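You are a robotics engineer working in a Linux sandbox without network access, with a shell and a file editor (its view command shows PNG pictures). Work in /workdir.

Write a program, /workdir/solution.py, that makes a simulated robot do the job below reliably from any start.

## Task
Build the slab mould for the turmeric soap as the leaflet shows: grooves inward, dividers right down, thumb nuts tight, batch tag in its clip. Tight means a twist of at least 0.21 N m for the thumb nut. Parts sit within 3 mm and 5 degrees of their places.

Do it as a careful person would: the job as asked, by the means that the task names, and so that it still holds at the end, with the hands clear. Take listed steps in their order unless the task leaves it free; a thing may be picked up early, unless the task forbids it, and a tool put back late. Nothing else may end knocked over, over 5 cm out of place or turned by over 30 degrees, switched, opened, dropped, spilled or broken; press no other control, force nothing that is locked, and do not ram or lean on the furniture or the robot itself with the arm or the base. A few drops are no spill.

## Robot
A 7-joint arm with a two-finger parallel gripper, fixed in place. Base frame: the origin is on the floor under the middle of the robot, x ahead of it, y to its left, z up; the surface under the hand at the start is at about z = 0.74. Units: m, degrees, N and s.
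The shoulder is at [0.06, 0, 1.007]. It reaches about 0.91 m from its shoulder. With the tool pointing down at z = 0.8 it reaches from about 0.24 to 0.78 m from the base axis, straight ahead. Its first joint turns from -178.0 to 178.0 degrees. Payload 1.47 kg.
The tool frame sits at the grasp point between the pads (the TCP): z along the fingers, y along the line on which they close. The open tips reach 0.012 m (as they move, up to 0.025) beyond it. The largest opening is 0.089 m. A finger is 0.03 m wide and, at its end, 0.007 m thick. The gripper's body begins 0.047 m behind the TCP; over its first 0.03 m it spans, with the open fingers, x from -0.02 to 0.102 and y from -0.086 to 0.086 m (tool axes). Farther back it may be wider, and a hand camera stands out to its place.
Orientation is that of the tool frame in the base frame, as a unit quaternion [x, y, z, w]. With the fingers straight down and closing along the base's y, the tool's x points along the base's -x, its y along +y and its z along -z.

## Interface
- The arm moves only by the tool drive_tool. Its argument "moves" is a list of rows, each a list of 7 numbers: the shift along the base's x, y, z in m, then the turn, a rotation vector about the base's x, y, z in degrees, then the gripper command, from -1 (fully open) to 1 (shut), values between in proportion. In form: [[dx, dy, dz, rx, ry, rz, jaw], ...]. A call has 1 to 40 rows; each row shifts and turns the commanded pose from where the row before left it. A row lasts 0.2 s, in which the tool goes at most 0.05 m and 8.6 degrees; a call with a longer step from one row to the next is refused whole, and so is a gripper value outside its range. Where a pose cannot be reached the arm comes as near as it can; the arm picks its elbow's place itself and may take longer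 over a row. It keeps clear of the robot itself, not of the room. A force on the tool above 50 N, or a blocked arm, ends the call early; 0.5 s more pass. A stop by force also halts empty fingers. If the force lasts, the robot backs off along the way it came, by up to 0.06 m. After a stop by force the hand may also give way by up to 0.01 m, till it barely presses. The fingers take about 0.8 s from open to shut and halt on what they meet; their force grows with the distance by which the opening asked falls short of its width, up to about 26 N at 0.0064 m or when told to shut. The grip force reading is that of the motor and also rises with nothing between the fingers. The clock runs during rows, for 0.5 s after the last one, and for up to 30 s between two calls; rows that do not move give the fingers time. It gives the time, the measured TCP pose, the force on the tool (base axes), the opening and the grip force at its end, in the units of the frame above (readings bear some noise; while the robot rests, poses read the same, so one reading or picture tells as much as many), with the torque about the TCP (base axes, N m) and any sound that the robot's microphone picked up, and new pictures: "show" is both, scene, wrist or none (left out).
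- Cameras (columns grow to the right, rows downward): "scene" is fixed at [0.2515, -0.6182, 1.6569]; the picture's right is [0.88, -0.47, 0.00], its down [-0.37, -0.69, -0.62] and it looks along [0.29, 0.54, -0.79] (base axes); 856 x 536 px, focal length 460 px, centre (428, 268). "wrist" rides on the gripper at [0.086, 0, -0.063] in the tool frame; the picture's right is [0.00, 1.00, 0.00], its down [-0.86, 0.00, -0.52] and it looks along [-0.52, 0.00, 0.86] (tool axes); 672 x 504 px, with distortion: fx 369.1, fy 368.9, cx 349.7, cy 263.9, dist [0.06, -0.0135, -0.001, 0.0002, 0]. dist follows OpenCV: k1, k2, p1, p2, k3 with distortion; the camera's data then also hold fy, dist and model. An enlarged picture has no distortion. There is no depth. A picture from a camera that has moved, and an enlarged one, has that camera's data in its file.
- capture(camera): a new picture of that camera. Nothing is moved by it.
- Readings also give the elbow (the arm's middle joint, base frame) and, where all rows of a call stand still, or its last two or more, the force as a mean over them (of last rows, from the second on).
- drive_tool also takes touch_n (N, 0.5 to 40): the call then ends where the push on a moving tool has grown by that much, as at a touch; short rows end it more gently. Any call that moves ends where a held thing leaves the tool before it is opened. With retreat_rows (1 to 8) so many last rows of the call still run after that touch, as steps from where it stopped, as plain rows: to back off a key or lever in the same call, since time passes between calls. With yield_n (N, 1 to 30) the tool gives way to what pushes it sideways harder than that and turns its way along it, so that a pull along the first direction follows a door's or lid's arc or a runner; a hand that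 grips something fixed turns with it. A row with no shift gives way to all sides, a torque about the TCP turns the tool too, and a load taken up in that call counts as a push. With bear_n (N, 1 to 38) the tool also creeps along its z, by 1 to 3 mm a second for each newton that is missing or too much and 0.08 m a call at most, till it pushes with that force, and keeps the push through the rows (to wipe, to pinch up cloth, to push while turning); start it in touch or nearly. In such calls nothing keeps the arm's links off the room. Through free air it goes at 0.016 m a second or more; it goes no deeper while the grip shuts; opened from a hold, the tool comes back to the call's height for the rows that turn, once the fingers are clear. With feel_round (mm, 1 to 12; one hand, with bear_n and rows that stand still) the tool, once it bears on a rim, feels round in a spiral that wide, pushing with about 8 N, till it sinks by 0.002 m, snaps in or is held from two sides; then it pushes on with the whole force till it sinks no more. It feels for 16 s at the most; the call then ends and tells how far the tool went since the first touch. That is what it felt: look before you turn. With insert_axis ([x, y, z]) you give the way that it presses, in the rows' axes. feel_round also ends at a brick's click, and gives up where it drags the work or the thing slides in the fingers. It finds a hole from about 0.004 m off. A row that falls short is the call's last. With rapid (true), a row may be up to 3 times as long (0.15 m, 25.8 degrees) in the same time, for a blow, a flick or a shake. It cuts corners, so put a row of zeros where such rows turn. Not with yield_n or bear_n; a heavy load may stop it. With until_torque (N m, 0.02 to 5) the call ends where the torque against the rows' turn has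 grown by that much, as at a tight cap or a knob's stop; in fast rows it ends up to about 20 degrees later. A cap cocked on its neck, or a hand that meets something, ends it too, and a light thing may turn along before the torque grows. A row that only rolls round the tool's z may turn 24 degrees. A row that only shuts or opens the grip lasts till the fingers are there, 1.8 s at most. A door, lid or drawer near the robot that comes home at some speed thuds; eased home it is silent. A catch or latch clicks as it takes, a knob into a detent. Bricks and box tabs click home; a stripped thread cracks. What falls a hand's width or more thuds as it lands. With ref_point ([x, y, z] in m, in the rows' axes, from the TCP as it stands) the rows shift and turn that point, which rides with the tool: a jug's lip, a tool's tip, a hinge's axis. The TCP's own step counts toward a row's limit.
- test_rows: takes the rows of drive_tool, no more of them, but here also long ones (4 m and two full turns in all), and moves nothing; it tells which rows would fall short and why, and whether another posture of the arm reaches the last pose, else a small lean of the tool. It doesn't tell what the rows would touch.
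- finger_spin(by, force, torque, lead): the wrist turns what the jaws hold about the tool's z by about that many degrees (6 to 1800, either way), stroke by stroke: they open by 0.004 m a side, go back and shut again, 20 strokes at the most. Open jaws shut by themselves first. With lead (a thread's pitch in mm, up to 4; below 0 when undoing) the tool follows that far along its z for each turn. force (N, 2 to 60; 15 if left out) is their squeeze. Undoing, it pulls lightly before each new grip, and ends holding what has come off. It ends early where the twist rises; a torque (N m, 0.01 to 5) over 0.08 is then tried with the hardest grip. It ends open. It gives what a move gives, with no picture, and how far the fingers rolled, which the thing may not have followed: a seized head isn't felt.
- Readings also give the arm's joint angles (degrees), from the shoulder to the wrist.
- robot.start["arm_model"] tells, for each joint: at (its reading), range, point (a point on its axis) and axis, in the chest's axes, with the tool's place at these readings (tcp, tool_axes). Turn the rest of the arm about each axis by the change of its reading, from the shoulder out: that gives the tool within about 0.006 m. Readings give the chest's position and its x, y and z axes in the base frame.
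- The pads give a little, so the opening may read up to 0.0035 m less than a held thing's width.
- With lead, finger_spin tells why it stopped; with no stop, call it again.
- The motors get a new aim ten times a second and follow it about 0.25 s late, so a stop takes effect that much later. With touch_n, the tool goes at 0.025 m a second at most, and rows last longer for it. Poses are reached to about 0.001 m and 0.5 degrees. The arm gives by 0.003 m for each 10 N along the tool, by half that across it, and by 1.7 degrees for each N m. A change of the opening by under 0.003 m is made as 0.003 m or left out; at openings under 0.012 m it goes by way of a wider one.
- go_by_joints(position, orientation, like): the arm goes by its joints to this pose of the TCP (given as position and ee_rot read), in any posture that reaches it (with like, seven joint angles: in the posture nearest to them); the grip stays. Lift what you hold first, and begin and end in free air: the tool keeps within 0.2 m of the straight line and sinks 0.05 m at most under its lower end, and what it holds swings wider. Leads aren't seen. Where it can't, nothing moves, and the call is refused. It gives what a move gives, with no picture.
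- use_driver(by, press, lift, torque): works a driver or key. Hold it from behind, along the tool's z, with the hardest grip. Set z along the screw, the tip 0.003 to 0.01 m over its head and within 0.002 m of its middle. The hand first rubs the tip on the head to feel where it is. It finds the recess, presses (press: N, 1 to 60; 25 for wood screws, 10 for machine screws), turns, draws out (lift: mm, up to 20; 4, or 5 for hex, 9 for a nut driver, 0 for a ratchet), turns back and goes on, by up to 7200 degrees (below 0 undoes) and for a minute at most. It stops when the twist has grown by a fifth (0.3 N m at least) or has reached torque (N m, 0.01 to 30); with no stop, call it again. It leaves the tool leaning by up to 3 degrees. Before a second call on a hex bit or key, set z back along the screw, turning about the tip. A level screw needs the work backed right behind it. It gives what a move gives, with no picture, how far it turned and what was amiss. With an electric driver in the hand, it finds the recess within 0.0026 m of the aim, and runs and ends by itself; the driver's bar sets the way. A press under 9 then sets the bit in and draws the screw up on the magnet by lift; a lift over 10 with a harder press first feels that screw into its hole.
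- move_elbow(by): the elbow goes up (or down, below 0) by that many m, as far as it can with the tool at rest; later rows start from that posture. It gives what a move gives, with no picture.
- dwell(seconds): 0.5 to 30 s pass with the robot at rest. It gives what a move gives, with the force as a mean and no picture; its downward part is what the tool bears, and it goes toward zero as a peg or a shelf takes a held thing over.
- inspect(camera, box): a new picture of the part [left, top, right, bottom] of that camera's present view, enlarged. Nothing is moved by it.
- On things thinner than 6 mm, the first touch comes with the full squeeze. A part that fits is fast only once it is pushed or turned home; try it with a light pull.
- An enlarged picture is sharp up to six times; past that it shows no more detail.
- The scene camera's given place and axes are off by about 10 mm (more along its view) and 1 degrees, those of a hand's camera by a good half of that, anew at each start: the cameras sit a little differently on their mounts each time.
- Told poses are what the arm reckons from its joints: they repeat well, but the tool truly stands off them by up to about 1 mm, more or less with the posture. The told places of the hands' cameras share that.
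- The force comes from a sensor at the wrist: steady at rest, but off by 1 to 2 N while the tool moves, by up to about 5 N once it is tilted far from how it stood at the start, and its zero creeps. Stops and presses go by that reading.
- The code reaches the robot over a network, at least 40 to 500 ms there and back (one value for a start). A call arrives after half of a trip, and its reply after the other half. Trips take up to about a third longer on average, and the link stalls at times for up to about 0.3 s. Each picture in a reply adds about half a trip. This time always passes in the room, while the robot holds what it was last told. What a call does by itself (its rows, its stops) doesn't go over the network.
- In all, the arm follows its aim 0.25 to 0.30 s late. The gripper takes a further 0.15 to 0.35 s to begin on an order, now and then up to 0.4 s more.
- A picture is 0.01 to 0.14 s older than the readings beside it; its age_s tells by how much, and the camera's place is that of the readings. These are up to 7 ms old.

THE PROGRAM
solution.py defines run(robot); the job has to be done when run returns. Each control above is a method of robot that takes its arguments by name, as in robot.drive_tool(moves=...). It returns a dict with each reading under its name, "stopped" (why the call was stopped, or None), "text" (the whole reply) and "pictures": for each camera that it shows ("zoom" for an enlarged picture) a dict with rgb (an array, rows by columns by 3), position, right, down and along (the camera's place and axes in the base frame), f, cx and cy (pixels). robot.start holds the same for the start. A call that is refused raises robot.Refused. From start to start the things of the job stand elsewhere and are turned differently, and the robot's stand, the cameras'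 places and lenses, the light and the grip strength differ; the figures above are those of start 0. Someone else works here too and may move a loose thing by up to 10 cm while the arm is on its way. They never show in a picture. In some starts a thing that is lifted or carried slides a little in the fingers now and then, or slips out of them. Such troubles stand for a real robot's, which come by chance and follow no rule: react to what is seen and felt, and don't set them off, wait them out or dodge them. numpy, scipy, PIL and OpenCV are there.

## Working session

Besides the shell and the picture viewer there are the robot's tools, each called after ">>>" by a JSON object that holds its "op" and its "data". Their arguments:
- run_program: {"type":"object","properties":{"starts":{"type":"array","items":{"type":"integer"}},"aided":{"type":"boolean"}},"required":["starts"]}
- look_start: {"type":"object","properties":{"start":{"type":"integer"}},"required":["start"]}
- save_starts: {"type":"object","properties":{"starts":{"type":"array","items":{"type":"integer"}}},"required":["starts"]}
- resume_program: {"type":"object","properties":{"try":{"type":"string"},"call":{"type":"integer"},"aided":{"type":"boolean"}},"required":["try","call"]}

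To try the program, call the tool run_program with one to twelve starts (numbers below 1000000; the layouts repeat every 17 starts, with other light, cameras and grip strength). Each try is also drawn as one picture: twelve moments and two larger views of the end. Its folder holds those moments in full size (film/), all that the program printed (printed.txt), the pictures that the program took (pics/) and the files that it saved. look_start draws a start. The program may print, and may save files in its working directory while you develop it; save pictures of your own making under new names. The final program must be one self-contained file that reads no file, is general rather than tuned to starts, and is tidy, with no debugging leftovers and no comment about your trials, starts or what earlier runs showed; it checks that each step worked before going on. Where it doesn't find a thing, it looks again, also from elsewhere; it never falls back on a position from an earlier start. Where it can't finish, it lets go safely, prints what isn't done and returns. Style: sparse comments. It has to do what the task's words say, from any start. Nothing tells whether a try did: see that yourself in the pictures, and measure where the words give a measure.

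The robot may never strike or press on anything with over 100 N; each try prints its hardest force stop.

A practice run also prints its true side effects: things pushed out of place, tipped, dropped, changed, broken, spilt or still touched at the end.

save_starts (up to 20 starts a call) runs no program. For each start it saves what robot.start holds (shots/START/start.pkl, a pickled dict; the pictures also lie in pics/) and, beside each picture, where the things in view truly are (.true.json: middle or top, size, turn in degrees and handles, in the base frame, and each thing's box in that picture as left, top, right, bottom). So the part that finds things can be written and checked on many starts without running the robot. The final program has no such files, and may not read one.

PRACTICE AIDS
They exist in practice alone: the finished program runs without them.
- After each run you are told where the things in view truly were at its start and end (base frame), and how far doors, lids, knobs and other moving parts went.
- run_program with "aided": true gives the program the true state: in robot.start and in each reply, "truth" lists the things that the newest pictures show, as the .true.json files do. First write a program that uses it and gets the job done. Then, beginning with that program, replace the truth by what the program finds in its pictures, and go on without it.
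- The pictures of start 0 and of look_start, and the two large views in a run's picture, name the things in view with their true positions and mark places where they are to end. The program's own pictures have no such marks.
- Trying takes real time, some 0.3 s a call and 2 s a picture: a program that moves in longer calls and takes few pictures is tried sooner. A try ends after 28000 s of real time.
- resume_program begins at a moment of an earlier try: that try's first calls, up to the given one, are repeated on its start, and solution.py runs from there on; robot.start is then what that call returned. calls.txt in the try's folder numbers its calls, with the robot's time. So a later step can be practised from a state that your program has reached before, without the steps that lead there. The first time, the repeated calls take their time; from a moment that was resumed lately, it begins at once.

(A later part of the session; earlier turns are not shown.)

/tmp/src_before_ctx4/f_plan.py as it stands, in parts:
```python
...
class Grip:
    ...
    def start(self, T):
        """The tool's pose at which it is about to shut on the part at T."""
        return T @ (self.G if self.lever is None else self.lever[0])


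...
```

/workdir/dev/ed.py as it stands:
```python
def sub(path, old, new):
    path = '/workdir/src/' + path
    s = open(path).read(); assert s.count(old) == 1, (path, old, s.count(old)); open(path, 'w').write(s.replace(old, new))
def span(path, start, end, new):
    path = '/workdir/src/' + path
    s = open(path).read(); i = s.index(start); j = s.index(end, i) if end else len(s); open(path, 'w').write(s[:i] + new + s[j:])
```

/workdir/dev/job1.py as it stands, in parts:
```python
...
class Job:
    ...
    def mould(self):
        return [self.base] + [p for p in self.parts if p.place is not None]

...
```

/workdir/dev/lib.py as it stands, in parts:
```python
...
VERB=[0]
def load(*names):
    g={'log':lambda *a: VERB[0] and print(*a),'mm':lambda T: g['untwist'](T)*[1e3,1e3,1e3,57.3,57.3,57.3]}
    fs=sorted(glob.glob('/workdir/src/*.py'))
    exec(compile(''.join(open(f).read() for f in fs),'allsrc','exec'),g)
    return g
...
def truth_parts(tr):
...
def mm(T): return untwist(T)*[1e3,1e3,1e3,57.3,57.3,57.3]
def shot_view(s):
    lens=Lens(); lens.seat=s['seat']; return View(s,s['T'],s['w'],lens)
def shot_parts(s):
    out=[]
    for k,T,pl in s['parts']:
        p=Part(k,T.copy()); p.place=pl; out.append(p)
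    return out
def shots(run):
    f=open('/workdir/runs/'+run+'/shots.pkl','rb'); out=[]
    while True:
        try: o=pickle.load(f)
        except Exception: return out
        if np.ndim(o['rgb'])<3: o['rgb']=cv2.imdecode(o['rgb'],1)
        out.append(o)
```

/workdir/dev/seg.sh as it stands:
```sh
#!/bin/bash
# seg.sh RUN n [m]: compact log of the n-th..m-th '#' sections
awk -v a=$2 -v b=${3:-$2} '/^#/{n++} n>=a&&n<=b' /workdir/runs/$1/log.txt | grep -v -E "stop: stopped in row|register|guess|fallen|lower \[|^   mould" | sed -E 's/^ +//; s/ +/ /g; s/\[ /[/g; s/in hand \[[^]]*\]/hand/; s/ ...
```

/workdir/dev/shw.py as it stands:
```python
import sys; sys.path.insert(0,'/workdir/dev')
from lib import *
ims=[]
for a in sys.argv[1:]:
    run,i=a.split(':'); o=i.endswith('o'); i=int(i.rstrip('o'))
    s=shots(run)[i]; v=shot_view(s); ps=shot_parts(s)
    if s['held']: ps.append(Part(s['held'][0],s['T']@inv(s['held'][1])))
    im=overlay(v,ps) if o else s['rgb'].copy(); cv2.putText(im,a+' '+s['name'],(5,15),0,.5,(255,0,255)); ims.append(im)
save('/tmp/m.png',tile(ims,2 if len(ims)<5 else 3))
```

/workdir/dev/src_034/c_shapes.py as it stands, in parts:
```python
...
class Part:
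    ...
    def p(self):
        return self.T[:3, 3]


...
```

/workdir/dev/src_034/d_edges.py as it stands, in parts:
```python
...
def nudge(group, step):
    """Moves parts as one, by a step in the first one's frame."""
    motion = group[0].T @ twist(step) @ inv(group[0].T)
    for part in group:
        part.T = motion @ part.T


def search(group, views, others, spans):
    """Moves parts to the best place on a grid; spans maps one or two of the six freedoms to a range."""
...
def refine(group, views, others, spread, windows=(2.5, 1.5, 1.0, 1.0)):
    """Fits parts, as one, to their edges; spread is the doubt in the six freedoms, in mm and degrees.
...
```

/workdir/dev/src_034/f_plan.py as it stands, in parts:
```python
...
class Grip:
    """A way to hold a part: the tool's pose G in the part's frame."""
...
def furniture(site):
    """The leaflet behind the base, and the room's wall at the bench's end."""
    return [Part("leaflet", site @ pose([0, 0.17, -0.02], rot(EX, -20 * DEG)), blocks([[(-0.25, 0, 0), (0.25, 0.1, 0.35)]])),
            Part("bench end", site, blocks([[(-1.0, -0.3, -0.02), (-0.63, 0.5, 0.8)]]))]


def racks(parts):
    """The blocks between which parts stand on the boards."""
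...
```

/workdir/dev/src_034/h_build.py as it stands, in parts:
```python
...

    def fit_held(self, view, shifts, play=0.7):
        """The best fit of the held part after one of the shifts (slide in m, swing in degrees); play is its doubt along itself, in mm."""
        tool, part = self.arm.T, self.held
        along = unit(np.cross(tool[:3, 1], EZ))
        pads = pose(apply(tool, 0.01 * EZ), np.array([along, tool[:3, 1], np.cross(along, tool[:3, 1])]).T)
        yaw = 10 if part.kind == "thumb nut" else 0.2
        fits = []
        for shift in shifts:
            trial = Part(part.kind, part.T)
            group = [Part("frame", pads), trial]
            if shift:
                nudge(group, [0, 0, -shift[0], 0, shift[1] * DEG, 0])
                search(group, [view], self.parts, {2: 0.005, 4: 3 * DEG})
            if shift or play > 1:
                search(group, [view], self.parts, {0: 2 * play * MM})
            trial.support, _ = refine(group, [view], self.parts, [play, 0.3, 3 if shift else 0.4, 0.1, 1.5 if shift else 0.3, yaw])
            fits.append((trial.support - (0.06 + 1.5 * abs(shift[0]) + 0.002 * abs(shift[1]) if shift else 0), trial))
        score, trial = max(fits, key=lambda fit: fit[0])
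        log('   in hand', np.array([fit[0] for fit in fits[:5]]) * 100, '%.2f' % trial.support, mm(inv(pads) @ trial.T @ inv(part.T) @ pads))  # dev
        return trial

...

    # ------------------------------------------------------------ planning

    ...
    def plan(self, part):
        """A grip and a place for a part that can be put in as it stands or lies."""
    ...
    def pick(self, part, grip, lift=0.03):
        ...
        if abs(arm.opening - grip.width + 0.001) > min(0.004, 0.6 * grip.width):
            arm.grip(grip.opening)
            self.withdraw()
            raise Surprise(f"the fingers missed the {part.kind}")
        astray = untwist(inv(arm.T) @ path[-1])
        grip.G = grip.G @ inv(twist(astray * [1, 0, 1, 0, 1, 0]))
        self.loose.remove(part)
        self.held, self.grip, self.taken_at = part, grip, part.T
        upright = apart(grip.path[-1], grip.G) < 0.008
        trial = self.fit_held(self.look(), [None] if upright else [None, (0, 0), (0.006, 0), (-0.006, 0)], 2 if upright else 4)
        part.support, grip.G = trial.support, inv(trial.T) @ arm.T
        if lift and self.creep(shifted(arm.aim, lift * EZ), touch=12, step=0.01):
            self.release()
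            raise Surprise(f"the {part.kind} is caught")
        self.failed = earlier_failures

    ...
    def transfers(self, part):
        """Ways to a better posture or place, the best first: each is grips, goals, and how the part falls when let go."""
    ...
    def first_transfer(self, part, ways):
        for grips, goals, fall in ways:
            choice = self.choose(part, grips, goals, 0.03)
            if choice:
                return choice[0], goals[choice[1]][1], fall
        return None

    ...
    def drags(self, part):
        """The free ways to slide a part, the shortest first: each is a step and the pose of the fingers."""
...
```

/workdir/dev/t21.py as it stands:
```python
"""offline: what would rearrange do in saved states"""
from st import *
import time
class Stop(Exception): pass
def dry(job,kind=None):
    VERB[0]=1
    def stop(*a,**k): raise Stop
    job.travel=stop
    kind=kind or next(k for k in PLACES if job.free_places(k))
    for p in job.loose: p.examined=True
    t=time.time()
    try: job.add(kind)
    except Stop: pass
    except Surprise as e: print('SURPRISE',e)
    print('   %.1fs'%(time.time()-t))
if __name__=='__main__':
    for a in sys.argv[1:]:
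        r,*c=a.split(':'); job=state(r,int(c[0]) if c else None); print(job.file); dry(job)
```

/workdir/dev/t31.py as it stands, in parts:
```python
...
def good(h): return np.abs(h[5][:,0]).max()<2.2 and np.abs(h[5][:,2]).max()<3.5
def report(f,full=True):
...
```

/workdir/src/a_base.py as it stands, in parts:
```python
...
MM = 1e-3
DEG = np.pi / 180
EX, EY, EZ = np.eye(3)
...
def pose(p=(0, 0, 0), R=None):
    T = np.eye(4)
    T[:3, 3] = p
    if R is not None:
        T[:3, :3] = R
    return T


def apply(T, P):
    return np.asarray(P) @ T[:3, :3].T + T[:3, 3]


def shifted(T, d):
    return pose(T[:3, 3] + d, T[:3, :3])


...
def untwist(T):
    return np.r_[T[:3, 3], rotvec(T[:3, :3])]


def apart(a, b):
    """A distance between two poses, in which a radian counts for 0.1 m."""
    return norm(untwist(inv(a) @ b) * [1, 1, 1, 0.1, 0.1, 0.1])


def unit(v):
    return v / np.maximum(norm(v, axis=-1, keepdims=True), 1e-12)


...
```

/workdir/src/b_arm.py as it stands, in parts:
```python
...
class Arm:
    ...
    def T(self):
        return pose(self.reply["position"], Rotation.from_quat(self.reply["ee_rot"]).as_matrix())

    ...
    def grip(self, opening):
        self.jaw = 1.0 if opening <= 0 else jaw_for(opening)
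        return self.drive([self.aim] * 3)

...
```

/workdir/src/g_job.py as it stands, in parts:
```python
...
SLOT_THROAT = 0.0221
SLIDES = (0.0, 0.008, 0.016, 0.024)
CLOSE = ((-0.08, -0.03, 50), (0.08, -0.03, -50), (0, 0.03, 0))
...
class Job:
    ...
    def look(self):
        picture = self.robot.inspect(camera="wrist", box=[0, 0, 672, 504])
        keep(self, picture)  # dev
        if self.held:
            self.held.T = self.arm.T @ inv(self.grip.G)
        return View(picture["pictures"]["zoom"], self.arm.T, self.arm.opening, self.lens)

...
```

```bash
cd /workdir/dev && cat > b.py <<'EOF'
from t31 import *
def rule2(c=.5,ks=.05,kz=.0015,kt=.01,kx=.004,kw=.03,cap=1.,pw=1):
    def f(d,contact):
        play=3.5 if contact else .7; n0=max(d['H'][0][3],1)
        def sc(h):
            s=(h[2]-c)*min(cap,h[3]/n0)**pw
            if h[0]: s-=ks+kz*abs(h[4][2])
            if h[0] and h[0][1] is not None: s-=kw+kt*abs(h[4][4])
            return s-kx*abs(h[4][0])
        return max([h for h in d['H'] if h[1] in (play,2.) and not('divider' in d['kind'] and h[0] and h[0][1] is not None)],key=sc)
    return f
report(rule2())
for k,vs in dict(c=(.3,.6),ks=(.02,.035,.08),kz=(0,.0007,.003),kt=(.005,.015),kx=(0,.01),kw=(0,.06),cap=(1.2,),pw=(0,.5,2)).items():
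    for v in vs: print(k,v,end='\t'); report(rule2(**{k:v}),False)
f=rule2()
for d in D:
    if not d['swing'] and not good(f(d,0)):
        h=f(d,0); g=max(d['H'],key=lambda h:(good(h) and h[1]==.7,h[2])); print(d['run'][4:],d['i'],d['name'][:3],d['kind'],'%.0f'%d['slide'],h[0],'%.2f %d'%h[2:4],h[5][:,0],h[5][:,2],'| good',g[0],'%.2f %d'%g[2:4])
EOF
python b.py
```

```text
batch tag      n= 33 100 100  39  52 | 100 100  48  39
clamp bar      n=  5 100 100 100 100 | 100 100 100 100
cross divider  n=120  98  93   6   0 |  90  88   2   0
long divider   n= 56 100  95   0   0 | 100  96   0   0
long wall      n= 53 100  98  89  92 | 100  96  85  92
short wall     n= 51  98  94  80  61 |  96  86  76  61
all                  98.7 95.3 35.5 32.1 | 95.6 91.8 34.0 30.8
c 0.3	all                  98.7 94.3 35.8 32.4 | 95.6 91.8 34.3 30.8
c 0.6	all                  98.7 95.3 35.2 32.1 | 95.6 92.5 34.0 30.8
ks 0.02	all                  98.4 95.6 36.5 33.0 | 95.3 92.1 34.9 31.8
ks 0.035	all                  98.4 95.6 35.8 32.7 | 95.3 92.1 35.2 31.1
ks 0.08	all                  98.7 95.0 34.3 31.8 | 94.7 90.3 32.7 29.6
kz 0	all                  98.4 95.9 34.6 32.4 | 95.6 92.5 34.0 31.4
kz 0.0007	all                  98.7 95.6 35.2 32.1 | 95.6 92.5 34.0 30.8
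kz 0.003	all                  98.7 94.3 35.5 32.7 | 95.6 90.9 34.0 30.8
kt 0.005	all                  98.7 94.3 37.7 34.9 | 95.6 91.2 35.5 33.6
kt 0.015	all                  98.7 95.6 34.3 28.9 | 95.6 92.8 31.4 27.7
kx 0	all                  98.7 94.7 35.2 32.4 | 95.3 90.3 33.6 30.8
kx 0.01	all                  98.7 95.6 35.5 31.8 | 95.6 93.1 34.6 31.4
kw 0	all                  98.7 92.8 38.7 33.0 | 95.3 89.9 36.5 31.8
kw 0.06	all                  98.7 95.6 32.4 30.8 | 95.0 92.1 30.5 28.9
cap 1.2	all                  98.4 95.6 35.2 33.6 | 95.3 91.5 34.6 31.4
pw 0	all                  98.7 95.0 34.9 32.1 | 95.6 91.2 33.6 30.8
pw 0.5	all                  98.7 95.3 35.2 32.1 | 95.6 92.5 34.6 30.8
pw 2	all                  98.7 94.3 35.8 32.4 | 95.6 90.9 33.6 30.8
start171 52 hei long divider 25 None 0.65 47 [-0. -0.] [25.1 25.3] | good (0.024, None) 0.73 81
start173 32 hov short wall 8 (0.008, -5) 0.85 39 [-1.2 -1.3] [ 4.8 -1. ] | good (0.008, None) 0.78 47
start173 38 hov short wall 13 (0.016, -5) 0.78 39 [1.9 1.8] [-1.7  4.8] | good (0.016, None) 0.70 39
start173 99 hei cross divider 0 (0.0, None) 0.92 34 [0.4 0.4] [4.3 4.4] | good None 0.67 34
start173 99 hei cross divider 8 (0.0, None) 0.92 34 [0.4 0.4] [4.3 4.4] | good (0.0, 5) 0.94 34
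start173 101 hei cross divider 5 (0.0, None) 0.92 30 [0.6 0.6] [3.8 3.8] | good (0.008, 0) 0.93 34
start173 109 hei cross divider 0 (0.0, None) 0.96 30 [-0. -0.] [4.2 4.3] | good None 0.65 30
start173 109 hei cross divider 6 (0.0, None) 0.96 30 [-0. -0.] [4.3 4.3] | good (0.008, 0) 0.97 30
start173 112 hei cross divider 0 (0.0, None) 0.98 30 [0. 0.] [3.9 3.9] | good None 0.72 30
start173 112 hei cross divider 18 (0.008, None) 0.96 30 [0. 0.] [4. 4.] | good (0.024, None) 0.94 30
start175 76 hov cross divider 25 (0.016, None) 0.67 34 [0.3 0.3] [5.5 5.5] | good (0.024, 0) 0.96 34
start179 20 hov long wall 14 (0.016, -5) 0.84 65 [1.3 1.3] [-2.6  4.7] | good (0.016, None) 0.67 63
start180 58 hei cross divider 5 (0.016, None) 0.91 40 [0.4 0.4] [-7.2 -7.2] | good (0.0, -10) 0.96 41
start182 37 hov short wall 0 (0.0, 0) 0.77 47 [-1.3 -1.3] [ 4.2 -1.2] | good (0.0, None) 0.63 47
start182 44 hov short wall 23 (0.016, 0) 0.83 49 [2.9 2.6] [-3.1  7.4] | good (0.024, None) 0.66 47
start186 58 hov long divider 9 (0.0, None) 0.60 78 [1.6 1.6] [4.2 4.3] | good (0.016, None) 0.60 78
start186 61 hei long divider 19 (0.016, None) 0.63 70 [0.1 0.1] [3.9 3.7] | good (0.016, 0) 0.72 71
start189 89 hov cross divider 23 (0.016, None) 0.82 41 [0.2 0.2] [4.7 4.6] | good (0.016, -5) 0.84 41
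start194 75 hei cross divider 11 (0.016, None) 0.80 39 [-0.6 -0.6] [-5.4 -5.5] | good (0.008, None) 0.73 41
```

```bash
cd /workdir/dev && cat > e5.py <<'EOF'
from ed import *
span('h_build.py','    def fit_held(self, view, shifts','    # ------------------------------------------------------------ planning','''    def pads(self):
        """The level frame about whose y the held part can swing."""
        across = self.arm.T[:3, 1]
        along = unit(np.cross(across, EZ))
        return pose(apply(self.arm.T, 0.01 * EZ), np.array([along, across, np.cross(along, across)]).T)

    def measure_hold(self, view, play=0.7, slides=SLIDES):
        """Finds how the held part sits in the fingers, where it may slide or swing; play is its doubt along itself, in mm."""
        part, pads, along = self.held, self.pads(), {0: 2 * play * MM}
        tries = [(0, 0, []), (0, 0, [along]), *product(slides, [0], [[{2: 0.005}, along]])]
        # A divider is seen edge on, which tells nothing of its tilt.
        if "divider" not in part.kind:
            tries += product(slides, (0, 5, -5, 10, -10, 15, -15), [[{2: 0.005, 4: 3 * DEG}, along]])
        fits, counts = [], []
        for slide, swing, searches in tries:
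            group = [Part("frame", pads), Part(part.kind, part.T)]
            nudge(group, [0, 0, -slide, 0, swing * DEG, 0])
            for spans in searches:
                search(group, [view], self.parts, spans)
            free = [k for spans in searches for k in spans]
            spread = np.array([0.7, 0.3, 0.4, 0.1, 0.2, 10 if part.kind == "thumb nut" else 0.2])
            spread[free] = np.array([play, 0, 3, 0, 1.5])[free]
            support, count = refine(group, [view], self.parts, spread)
            counts.append(count + 1)
            cost = 0.025 * len(free) + np.abs(untwist(inv(pads) @ group[0].T)) @ [KX, 0, 0.7, 0, 0.6, 0]
            fits.append(((support - 0.5) * min(1, count / counts[0]) - cost, group[1].T))
        log('   in hand', np.array([fit[0] + 0.5 for fit in fits[:6]]) * 100, '%.2f' % (max(f[0] for f in fits) + 0.5), mm(inv(pads) @ max(fits, key=lambda f: f[0])[1] @ inv(part.T) @ pads))  # dev
        part.T = max(fits, key=lambda fit: fit[0])[1]
        self.grip.G = inv(part.T) @ self.arm.T

''')
sub('h_build.py','''        upright = apart(grip.path[-1], grip.G) < 0.008
        trial = self.fit_held(self.look(), [None] if upright else [None, (0, 0), (0.006, 0), (-0.006, 0)], 2 if upright else 4)
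        part.support, grip.G = trial.support, inv(trial.T) @ arm.T
''','''        self.measure_hold(self.look(), 2, () if apart(grip.path[-1], grip.G) < 0.008 else (0, 0.006, -0.006))
''')
sub('g_job.py','SLIDES = (','KX = 5  # dev\nSLIDES = (')
EOF
python e5.py; cat > t22.py <<'EOF'
"""offline test of the in-hand fits against the truth, from priors that are off along the part"""
from lib import *
import collections,lib
G=Job.measure_hold.__globals__
class A: pass
class R: start=pickle.load(open('/workdir/shots/0/start.pkl','rb'))
res=collections.defaultdict(list); rng=np.random.default_rng(1)
for run in sys.argv[1:]:
    S=shots(run)
    for i,s in enumerate(S):
        if s['name'] not in ('pick','hover') or not s['truth']: continue
        v=shot_view(s); ps=shot_parts(s); job=Job(R); job.mould=[p for p in ps if p.place is not None or p.kind in('base','clip')]; job.loose=[p for p in ps if p not in job.mould]
        job.arm=A(); job.arm.T=s['T']; job.look=lambda: v
        part=Part(s['held'][0],s['T']@inv(s['held'][1]))
        tp=[p for p in truth_parts(s['truth']) if p.kind==part.kind]
        if not tp or part.kind=='thumb nut': continue
        t=min(tp,key=lambda p:norm(p.p-part.p))
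        e0=(inv(part.T)@t.T)[:3,3]
        if norm(e0[1:])>0.003 or part.T[2,2]<0.99 or t.tilt>2 or abs(e0[0])>0.02: continue
        T0=part.T@pose([e0[0]*(abs(e0[0])>0.0025),0,0]); T1=part.T
        res[part.kind,s['name'],'prior',0].append(e0*1e3)
        for off in ('asis',rng.choice([-4,4])):
          for kx in (2,8):
            G['KX']=kx
            part.T=T1 if off=='asis' else T0@pose([off*MM,0,0]); job.held=part; job.grip=Grip(inv(part.T)@s['T'],0.004,0)
            job.measure_hold(v,2 if s['name']=='pick' else 2.7,())
            res[part.kind,s['name'],'asis' if off=='asis' else 'off4',kx].append((inv(part.T)@t.T)[:3,3]*1e3)
pickle.dump(dict(res),open('/tmp/t22_%s.pkl'%sys.argv[1],'wb'))
EOF
cat > b.py <<'EOF'
import pickle,glob,collections,numpy as np
res=collections.defaultdict(list)
for f in glob.glob('/tmp/t22_*.pkl'):
    for k,v in pickle.load(open(f,'rb')).items(): res[k]+=v
for kn in sorted({k[:2] for k in res}):
    print('%-14s %-6s n=%3d'%(*kn,len(res[kn+('prior',0)])),' '.join('%s/%d: p90 %.1f bad %d |'%(*k[2:],np.percentile(np.abs(res[k])[:,0],90),(np.abs(res[k])[:,0]>2.2).sum()) for k in sorted(res) if k[:2]==kn))
EOF
python t22.py 033_start17{0,1,2,3,4,5,6,7,8,9} & python t22.py 034_start18{2,0,1,3,4,5,6,7,9} 034_start194; wait; python b.py
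```

```text
batch tag      hover  n= 29 asis/2: p90 1.1 bad 1 | asis/8: p90 1.1 bad 1 | off4/2: p90 1.6 bad 1 | off4/8: p90 1.6 bad 1 | prior/0: p90 1.0 bad 0 |
batch tag      pick   n= 19 asis/2: p90 0.8 bad 0 | asis/8: p90 0.8 bad 0 | off4/2: p90 0.8 bad 0 | off4/8: p90 0.8 bad 0 | prior/0: p90 0.8 bad 0 |
clamp bar      hover  n= 37 asis/2: p90 0.9 bad 0 | asis/8: p90 0.9 bad 0 | off4/2: p90 5.4 bad 31 | off4/8: p90 5.3 bad 32 | prior/0: p90 1.1 bad 0 |
clamp bar      pick   n= 38 asis/2: p90 0.9 bad 0 | asis/8: p90 0.9 bad 0 | off4/2: p90 5.3 bad 29 | off4/8: p90 5.2 bad 30 | prior/0: p90 1.2 bad 0 |
cross divider  hover  n= 75 asis/2: p90 1.1 bad 6 | asis/8: p90 1.0 bad 4 | off4/2: p90 4.4 bad 24 | off4/8: p90 4.5 bad 28 | prior/0: p90 1.1 bad 4 |
cross divider  pick   n= 77 asis/2: p90 0.9 bad 0 | asis/8: p90 0.9 bad 0 | off4/2: p90 4.2 bad 24 | off4/8: p90 4.3 bad 28 | prior/0: p90 1.2 bad 2 |
long divider   hover  n= 38 asis/2: p90 1.1 bad 0 | asis/8: p90 1.1 bad 0 | off4/2: p90 1.1 bad 1 | off4/8: p90 1.1 bad 1 | prior/0: p90 1.3 bad 0 |
long divider   pick   n= 40 asis/2: p90 0.8 bad 0 | asis/8: p90 0.8 bad 0 | off4/2: p90 2.0 bad 4 | off4/8: p90 1.9 bad 4 | prior/0: p90 0.9 bad 0 |
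long wall      hover  n= 43 asis/2: p90 0.8 bad 1 | asis/8: p90 0.9 bad 2 | off4/2: p90 0.8 bad 0 | off4/8: p90 0.8 bad 0 | prior/0: p90 1.3 bad 4 |
long wall      pick   n= 30 asis/2: p90 0.9 bad 0 | asis/8: p90 0.9 bad 0 | off4/2: p90 4.2 bad 5 | off4/8: p90 4.2 bad 5 | prior/0: p90 1.1 bad 0 |
short wall     hover  n= 38 asis/2: p90 0.8 bad 0 | asis/8: p90 0.8 bad 0 | off4/2: p90 2.8 bad 6 | off4/8: p90 2.8 bad 6 | prior/0: p90 0.8 bad 0 |
short wall     pick   n= 41 asis/2: p90 0.8 bad 0 | asis/8: p90 0.8 bad 0 | off4/2: p90 4.6 bad 7 | off4/8: p90 4.6 bad 7 | prior/0: p90 0.8 bad 0 |
```

```bash
cd /workdir && grep -B1 -E "load (1.1 -0.30|0.6 -0.27|0.5 -0.29)" runs/033_start17[27]/trace.txt | cut -d- -f2- | cut -c1-190; dev/seg.sh 034_start181 1 9 | cut -c1-700
```

```text
@736 2069s shift<enter [443.6  -7.1 848.1] tilt [ 0.  -0.2] yaw -177.6 F [-0.4  3.4  0.8] M [38.  1.  0.] w 2.8  
0.30
-
@691 1938s shift<enter [322.3 276.2 854. ] tilt [-0.8  0.8] yaw 43.2 F [ 2.  -2.7 -0. ] M [-17. -25.   1.] w 2.7  
0.27
-
@693 1943s shift<enter [322.2 276.2 850. ] tilt [-0.9  0.8] yaw 43.2 F [ 1.8 -2.7 -0.2] M [-21. -24.   1.] w 2.7  
0.29

# long wall [-393.2 16.3 11.2] [-0.2 -0.4 100 ] cost 0.52 G [1.4 0 16. ] z [-17.4 0 -98.5] 154s |<21> |locate 0.96 222 [-0.5 0.2 0.8 0 0 0.1] |gripped 18.1 short 0.0 |<22> |hand 0.96 [-0.2 -0.1 0.1 0 -0.1 0.1] |<23> |hand 0.85 [-0.1 0.4 -0.1 0 -0.2 -0.1] |load -0.2 0.00 |<24> |hand 0.88 [0.2 -0.1 0.1 0 -0.1 0 ] |left 67.4 |left -0.8 |<26> |check 0.92 828 [0.6 -0.2 0.1 0 0 0 ]
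# rearrange long wall [(array([-506.1, 43.4, -11.8]), array([-0.2, -100 , 0.1]))] |shelves 8 |transfer cost 4.73 [-28.2 -20.7 -3.9 -77.4 36.9 -32.1] open 64 1 |<27> |locate 0.99 171 [0.1 1.9 -0.1 0 0 0 ]
SURPRISE the fingers met something |<37> |survey tn94 sw94 tn94 tn93 cd93 sw93 lw92 cd92 tn92 bt92 cb91 cd91 cd91 ld90 cb90 ld90 10 seat [1.1 5.1 -6.3 0.3 0.3 -0.1] cpu 111s mem 203MB |<40> |examined 0.91 [0.4 -0.3 0 0.5 0 0.2] [-0.1 -100 0.9]
# rearrange long wall [(array([-506.2, 42.9, -12. ]), array([-0.1, -100 , 0.9]))] |shelves 8 |transfer cost 5.34 [-22.9 -23.1 -7.2 -74.4 23.7 -18.5] open 64 1 |<41> |locate 0.92 216 [0.4 0.7 0 0 0 0 ]
SURPRISE the fingers met something |<51> |survey tn94 sw93 tn93 sw93 tn93 cd92 tn92 cd92 lw92 cd92 ld91 bt91 cb91 cd91 cb90 ld89 10 seat [1.1 5.1 -6.3 0.3 0.3 -0.1] cpu 118s mem 203MB |<54> |examined 0.88 [0.8 -1.4 -0.3 -0.1 0 0.2] [-0.1 -100 0.1]
# rearrange long wall [(array([-506.1, 43.3, -11.5]), array([-0.1, -100 , 0.1]))] |shelves 8 |transfer cost 5.11 [-43.2 -20.7 -3.9 -77.4 36.9 -32.1] open 64 1 |<55> |locate 0.99 191 [0.1 1.9 -0.1 0 0 0 ]
SURPRISE the fingers met something |<65> |survey tn93 tn93 sw93 cd92 sw92 cd92 tn92 lw92 cd92 cd92 tn92 bt91 cb90 ld90 cb90 ld89 10 seat [1.1 5.1 -6.3 0.3 0.3 -0.1] cpu 125s mem 203MB |<68> |examined 0.91 [0.8 -0.7 -0.2 0.1 0 0.2] [-0.2 -100 0.4]
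# rearrange long wall [(array([-506. , 43.2, -12.1]), array([-0.2, -100 , 0.4]))] |shelves 8 |transfer cost 6.23 [1.8 -22.7 -7.1 -71.8 38.1 -29.7] open 64 1 |<69> |locate 0.88 160 [-2.3 -2.9 -0.9 0 -0.1 0 ]
SURPRISE the fingers met something |<79> |survey tn94 lw94 sw93 sw93 tn92 cd92 cb92 bt92 tn92 cd91 cd91 cb91 cd90 ld90 ld90 tn90 10 seat [1.1 5.1 -6.3 0.3 0.3 -0.1] cpu 132s mem 203MB |<82> |examined 0.88 [-0.8 -0.8 -0.2 -0.2 -179.9 0.3] [-0.1 -100 0.2]
# rearrange long wall [(array([-506.2, 43.3, -11.5]), array([-0.1, -100 , 0.2]))] |shelves 8 |drag [-30 -0.7 0 ] [47.3 52.5 -70.7] |<83> |locate 0.97 103 [0.6 0.1 -0.5 0 0 0 ] |<86> |examined 0.88 [0.3 0.1 1.3 0.1 -0.4 0.1] [-0.2 -100 0.3]
# rearrange long wall [(array([-507.4, 13.6, -11.7]), array([-0.2, -100 , 0.3]))] |shelves 8 |transfer cost 3.11 [-43.9 -19.4 0 -84.9 35.2 -35.2] open 64 1 |<87> |locate 0.97 170 [0.1 0.4 0 0 0 0 ] |gripped 50.0 short 0.0 |<88> |hand 0.98 [0 0 -0.8 0 -0.3 0 ] |<91> |examined 0.88 [2.3 -1.4 0.5 0.8 0 0 ] [24.5 -96.9 1.3]
# long wall [-55. -19.5 35.4] [24.5 -96.9 1.3] cost 1.92 G [0 0 31.8] z [0 0 -100] 656s |<92> |locate 0.93 196 [-0.5 0.7 0.5 0.1 -0.1 0 ] |gripped 18.1 short 0.0 |<93> |hand 0.83 [2. -0.3 3.3 0 -1.7 0 ] |<94> |hand 0.85 [0 -0.2 -0.3 0 0.2 0.1] |load 0.3 0.04 |<95> |hand 0.88 [0.2 0.2 -0.2 0 0.1 0 ] |left 67.1 |left -1.3 |<97> |check 0.95 665 [-0.5 -0.5 -0.6 0.1 0 0 ]
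# short wall [397.2 69.9 13.6] [0.5 -0.4 100 ] cost 0.00 G [0 0 13.8] z [0 0 -100] 708s |<98> |locate 0.95 112 [-0.3 1.2 0.7 0 0 -0.1] |gripped 11.8 short 0.0 |<99> |hand 0.98 [0.1 0.2 -0.1 0 0 0.1] |<100> |hand 0.95 [0 0 0.1 0 0 0 ] |load -0.0 0.01 |<101> |hand 0.95 [0 0.1 -0.2 0 0 0 ] |left 44.1 |left -0.4 |<103> |check 0.96 332 [-0.5 0.4 -0.1 -0.1 0.1 0 ]
```

```bash
cd /workdir && grep -B6 "SURPRISE the fingers met" runs/034_start181/trace.txt | grep -v -E "^--|locate|SURP" | cut -c1-210; cd dev; python shw.py 034_start181:27o 034_start181:39 034_start181:87o 034_start181:69o
```

```text
@111 211s pick<rearrange [560.  608.1 894.4] tilt [40.4  6.5] yaw -88.6 F [-1.3  0.5 -0.7] M [ -6. -20.  -6.] w 64.0  
@112 216s creep<pick [560.1 609.  796.7] tilt [40.4  6.5] yaw -88.6 F [-1.1  0.3 -0.7] M [ -4. -17.  -4.] w 64.0  
@113 218s creep<pick [581.1 611.1 777.9] tilt [40.4  6.3] yaw -88.7 F [ 0.1 -0.2  1.8] M [-16. -26.  -2.] w 64.0 stopped in row 4: the force on the tool changed by as much a 
      stop: stopped in row 4: the force on the tool changed by as much as was asked; the commanded pos
@114 220s withdraw<pick [541.4 604.7 815.7] tilt [40.3  6.4] yaw -88.7 F [-0.9  0.3 -0.9] M [ -4. -19.  -5.] w 64.0  
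@165 301s pick<rearrange [575.5 600.6 898.3] tilt [26.5 13.4] yaw -88.7 F [-0.7 -0.1 -0.4] M [  2. -10.   0.] w 64.0  
@166 305s creep<pick [575.  599.6 806.9] tilt [26.5 13.4] yaw -88.7 F [-0.9  0.  -0.3] M [ -1. -13.  -2.] w 64.0  
@167 307s creep<pick [588.3 606.8 782.4] tilt [26.5 13.3] yaw -88.8 F [-0.8 -0.1  0.6] M [-5. -8. -2.] w 64.4 stopped in row 4: the force on the tool changed by as much a 
      stop: stopped in row 4: the force on the tool changed by as much as was asked; the commanded pos
@168 309s withdraw<pick [562.8 593.9 829.6] tilt [26.5 13.4] yaw -88.7 F [-0.5  0.1 -0.1] M [-2. -7. -1.] w 64.0  
@218 391s pick<rearrange [544.9 607.4 895. ] tilt [40.5  6.8] yaw -88.6 F [-0.9  0.3 -0.7] M [ -4. -15.  -3.] w 63.6  
@219 396s creep<pick [545.2 607.4 797.3] tilt [40.4  6.7] yaw -88.6 F [-0.9  0.3 -0.9] M [ -3. -17.  -3.] w 63.6  
@220 398s creep<pick [564.  610.4 778.1] tilt [40.4  6.5] yaw -88.8 F [-0.9  0.  -0.3] M [ -3. -11.  -1.] w 63.6 stopped in row 4: the force on the tool changed by as much a 
      stop: stopped in row 4: the force on the tool changed by as much as was asked; the commanded pos
@221 399s withdraw<pick [525.6 604.5 816.7] tilt [40.4  6.7] yaw -88.6 F [-0.8  0.5 -1.1] M [ -5. -17.  -6.] w 63.6  
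@272 481s pick<rearrange [588.7 600.8 897.7] tilt [40.2 11.1] yaw -88.3 F [-1.1  0.1 -0.9] M [ -3. -17.  -3.] w 63.6  
@273 486s creep<pick [587.8 602.1 803.6] tilt [40.2 11.1] yaw -88.4 F [-1.3  0.2 -0.3] M [ -4. -14.  -5.] w 63.6  
@274 488s creep<pick [609.9 606.9 782. ] tilt [40.2 11. ] yaw -88.4 F [-1.4 -0.3  0.3] M [ -8. -17.  -6.] w 63.6 stopped in row 4: the force on the tool changed by as much a 
      stop: stopped in row 4: the force on the tool changed by as much as was asked; the commanded pos
@275 490s withdraw<pick [571.6 597.4 819.3] tilt [40.2 11.1] yaw -88.4 F [-1.3  0.2 -0.1] M [ -4. -12.  -5.] w 63.6  
```

View /tmp/m.png

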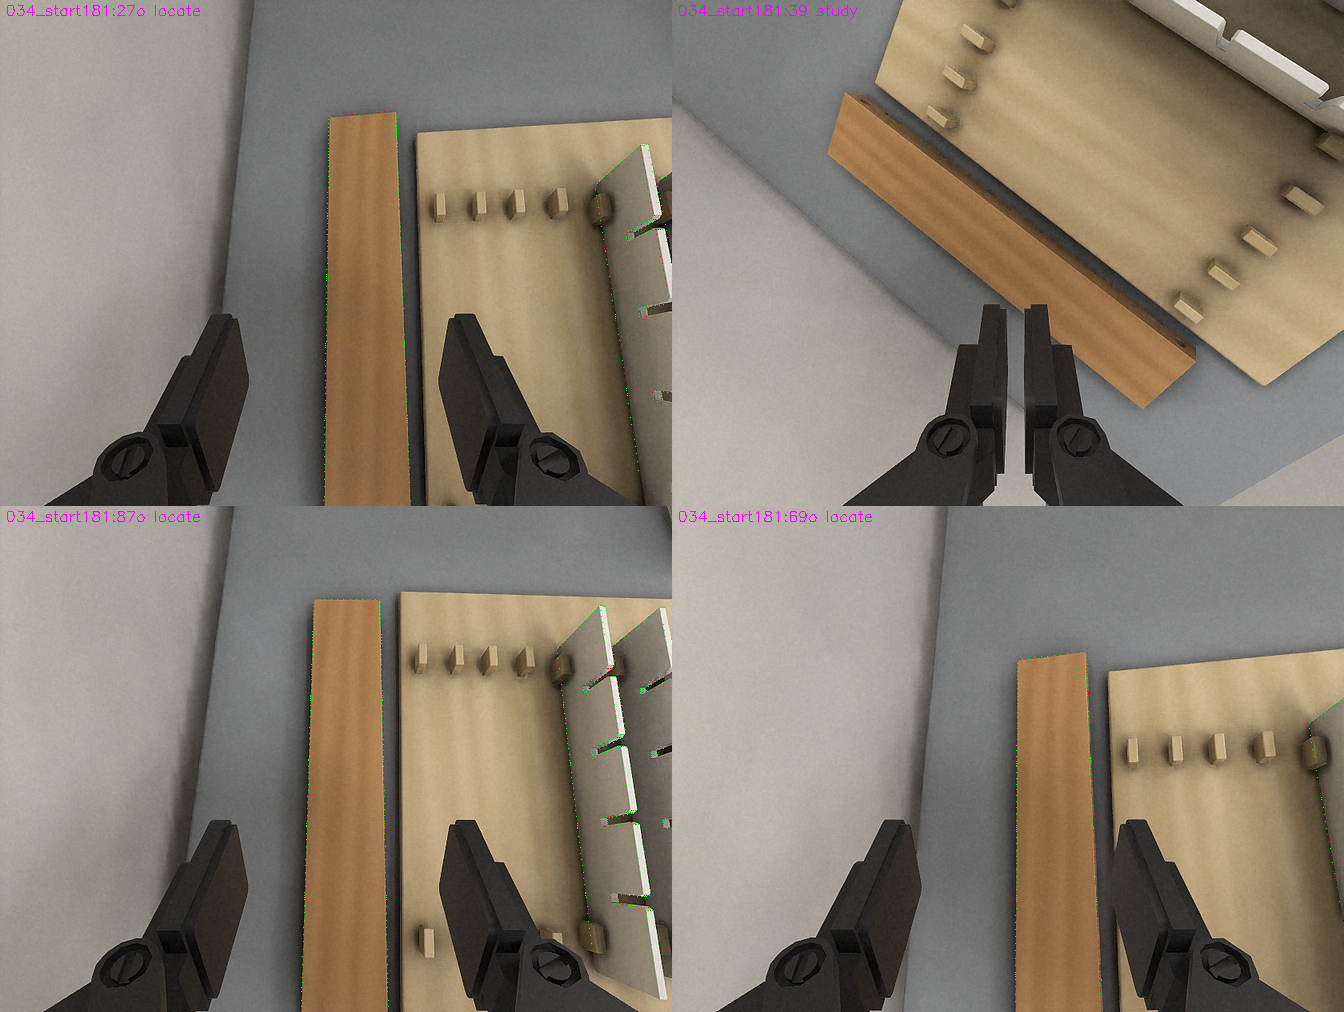

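```bash
cd /workdir && for r in 033_start174 034_start186 031_start11 031_start4; do echo $r; dev/seg.sh $r 1 4 | grep -A1 rearrange | cut -c1-420; done; cat dev/t24.py; cat dev/st.py
```

```text
033_start174
# rearrange long wall [(array([-528.8, 4.3, -10.3]), array([0 , 100 , 0.2]))] |shelves 8 |transfer cost 1.05 [5.8 19.2 0 -20.5 -116.4 116.4] open 64 1 |<27> |locate 0.98 324 [-0.2 0.2 0.1 0 0 0 ] |gripped 49.9 short 4.0 |<28> |hand 0.96 [0.4 0.2 -0.1 0 0 0 ] |<31> |examined 0.91 [-0.3 0.2 0.4 -0.5 0.1 0 ] [-24.3 97. 0.8]
# long wall [-55.2 -19.9 34. ] [-24.3 97. 0.8] cost 1.92 G [0 0 31.8] z [0 0 -100] 249s |<32> |locate 0.95 275 [-0.2 0 -0.3 0 0 0 ] |gripped 18.0 short 0.0 |<33> |hand 0.80 [7.3 -0.2 -0.1 0 -0.3 -0.1] |<34> |hand 0.72 [-0.7 0.2 3.7 0 -1.2 -0.1] |load 3.0 -0.12 |load 9.1 0.15 |load 10.5 0.31 |load 11.6 -0.21
034_start186
# rearrange long wall [(array([-509.7, 30.2, -9.9]), array([0.2, 100 , 0.1]))] |shelves 8 |transfer cost 1.05 [5.8 19.2 0 -20.5 -116.4 116.4] open 64 1 |<27> |locate 0.97 318 [-0.2 0.1 0 0 0 0 ] |gripped 50.2 short 4.6 |<28> |hand 0.92 [-0.3 0 -0.1 0 0 -0.1] |<31> |examined 0.92 [-0.1 0.1 -0.1 -0.4 0.1 0 ] [-24.2 97. 0.3]
# long wall [-54.5 -20.4 34. ] [-24.2 97. 0.3] cost 1.92 G [0 0 31.8] z [0 0 -100] 240s |<32> |locate 0.93 268 [0.6 0.4 0.4 0 0 0.1] |gripped 18.2 short 0.0 |<33> |hand 0.92 [2.4 0.1 6.3 0 -0.3 0.1] |<34> |hand 0.91 [0.1 -0.4 0 0 -0.1 -0.1] |load 0.1 0.05 |<35> |hand 0.91 [-0.4 0.2 0 0 0.1 0 ] |left 66.7 |left -0.0 |<37> |check 0.91 656 [0 0.4 -0.7 0 0 0 ]
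031_start11
031_start4
"""offline: survey RUN:n redone, then what add would do"""
from t23 import *
from st import state
from t21 import dry
import os
def job_at(run,n):
    f='/tmp/job_%s_%d.pkl'%(run,n)
    job=state(run)
    if not os.path.exists(f):
        S,ss=surveys(run); a,b,_=ss[n]; V,mould,wanted,earlier=setup(S,a,b)
        F=find_parts(V[:13],mould,wanted,earlier)
        pickle.dump([[(p.kind,p.T,p.place,p.support) for p in ps] for ps in (mould,F)],open(f,'wb'))
    def P(k,T,pl,s):
        p=Part(k,T); p.place,p.support=pl,s; return p
    job.mould,job.loose=([P(*x) for x in ps] for ps in pickle.load(open(f,'rb'))); job.base=job.mould[0]
    return job
if __name__=='__main__':
    for a in sys.argv[1:]:
        run,n=a.split(':'); job=job_at(run,int(n)); print(a); dry(job)
"""offline job from a saved state"""
from lib import *
class R: start=pickle.load(open('/workdir/shots/0/start.pkl','rb'))
def state(run,call=None):
    fs=sorted(glob.glob('/workdir/runs/%s/s[0-9]*.pkl'%run),key=lambda f:int(f.split('/s')[-1][:-4]))
    f=fs[-1] if call is None else '/workdir/runs/%s/s%d.pkl'%(run,call)
    s=pickle.load(open(f,'rb')); job=Job(R); vars(job.lens).update(s['lens']); vars(job.arm).update(s['arm'])
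    def P(k,T,pl,sup,ex,boxes):
        p=Part(k,T,None if boxes is None else blocks(boxes)); p.place,p.support,p.examined=pl,sup,ex; return p
    job.mould,job.loose,job.room=([P(*x) for x in s[k]] for k in ('mould','loose','room'))
    job.base,job.site=job.mould[0],s['site']; job.file=f
    return job
def describe(job,odd=False):
    for p in job.loose:
        T=inv(job.site)@p.T
        if not odd or p.T[2,2]<0.999: print('  %-14s'%p.kind,T[:3,3]*1e3,'yaw %.0f'%np.degrees(heading(T[:3,0])),'zrow',p.T[2,:3],'sup %.2f'%p.support,'r %.2f'%norm(p.p[:2]))
if __name__=='__main__':
    for a in sys.argv[1:]:
        r,*c=a.split(':'); job=state(r,int(c[0]) if c else None); print(job.file,'site',job.site[:3,3],'%.0f'%np.degrees(heading(job.site[:3,0])),'mould',len(job.mould)-2); describe(job)
```

```bash
cd /workdir/dev && cat > t33.py <<'EOF'
"""offline job at a shot"""
from lib import *
class R: start=pickle.load(open('/workdir/shots/0/start.pkl','rb'))
def job_of(S,i):
    s=S[i]; ps=shot_parts(s); job=Job(R); job.mould=[p for p in ps if p.place is not None or p.kind in('base','clip')]; job.loose=[p for p in ps if p not in job.mould]
    job.base=job.mould[0]; first=next(x for x in S if len(x['parts'])>5); job.site=first['parts'][0][1]; job.room=furniture(job.site)+racks(shot_parts(first))
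    job.arm.reply=dict(job.arm.reply,position=s['T'][:3,3],ee_rot=Rotation.from_matrix(s['T'][:3,:3]).as_quat())
    if s['held']: job.held=Part(s['held'][0],s['T']@inv(s['held'][1])); job.grip=Grip(s['held'][1],.004,0)
    return job
EOF
cat > b.py <<'EOF'
from t33 import *
VERB[0]=1
for run,i in (('033_start174',33),('034_start182',25),('034_start186',33),('034_start181',93)):
    S=shots(run); job=job_of(S,i); t=min([p for p in truth_parts(S[i]['truth']) if p.kind=='long wall'],key=lambda p:norm(p.p-job.held.p))
    print(run,'before',(inv(job.held.T)@t.T)[:3,3]*1e3,t.tilt,job.held.T[2,:3]); job.measure_hold(shot_view(S[i]),2,(0,.006,-.006)); print('  after',(inv(job.held.T)@t.T)[:3,3]*1e3)
G=Job.plan.__globals__; fg=G['flat_grips']
G['flat_grips']=lambda part:[g for g in fg(part) if abs((part.T@g.G)[2,1])<.05]
job=job_of(S,27); part=[p for p in job.loose if p.kind=='long wall'][0]; ways=job.transfers(part); print(job.first_transfer(part,ways)); start=part.T
for step,T in job.drags(part):
    part.T=shifted(start,step-.01*unit(step)); tr=job.first_transfer(part,ways); part.T=start; print(step*1e3,T[:3,2],tr and tr[0].cost)
EOF
python b.py
```

```text
033_start174 before [ 0.31 -0.27  5.93] 51 [-0.24  0.74  0.63]
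   in hand [50.89 47.83 76.36 61.28 76.46 75.65] 0.76 [ 2.5   0.03  5.91 -0.02 -0.33 -0.22]
  after [-0.01 -0.32 -0.48]
034_start182 before [ 0.01  0.64 -2.5 ] 13 [-0.03 -0.22  0.98]
   in hand [82.27 79.55 43.01 41.79 42.58 60.33] 0.82 [-1.   -0.17 -0.17  0.   -0.02  0.51]
  after [ 1.01  0.8  -2.31]
034_start186 before [-0.7   0.24  6.93] 52 [-0.24  0.74  0.63]
   in hand [43.8  45.63 71.94 39.95 77.   67.89] 0.77 [ 2.33  0.05  6.26  0.01 -0.12  0.04]
  after [-0.67  0.19  0.25]
034_start181 before [-0.03 -0.5   4.04] 51 [ 0.25 -0.73  0.63]
   in hand [75.22 70.69 68.92 70.93 68.91 69.55] 0.77 [ 1.73 -0.28  2.23  0.02 -0.15  0.07]
  after [ 0.83 -0.79  1.34]
   shelves 8
None
[29.99  0.74  0.  ] [ 0.47  0.53 -0.71] None
[-29.99  -0.74   0.  ] [ 0.47  0.53 -0.71] 3.106194490192345
[  0.74 -29.99   0.  ] [ 0.47  0.53 -0.71] 3.106194490192345
[20.69 21.73  0.  ] [ 0.55  0.61 -0.57] None
[ 21.73 -20.69   0.  ] [ 0.47  0.53 -0.71] 3.106194490192345
[-21.73  20.69   0.  ] [ 0.47  0.53 -0.71] None
[-20.69 -21.73   0.  ] [ 0.47  0.53 -0.71] 3.106194490192345
[-59.98  -1.47   0.  ] [ 0.47  0.53 -0.71] 3.106194490192345
[  1.47 -59.98   0.  ] [ 0.47  0.53 -0.71] 3.106194490192345
[ 43.46 -41.37   0.  ] [ 0.47  0.53 -0.71] 3.106194490192345
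[-41.37 -43.46   0.  ] [ 0.47  0.53 -0.71] 1.4660765716752369
[-99.97  -2.46   0.  ] [ 0.47  0.53 -0.71] 1.4660765716752369
[-139.96   -3.44    0.  ] [ 0.47  0.53 -0.71] 1.0471975511965976
[-169.95   -4.18    0.  ] [ 0.47  0.53 -0.71] 0.5235987755982988
```

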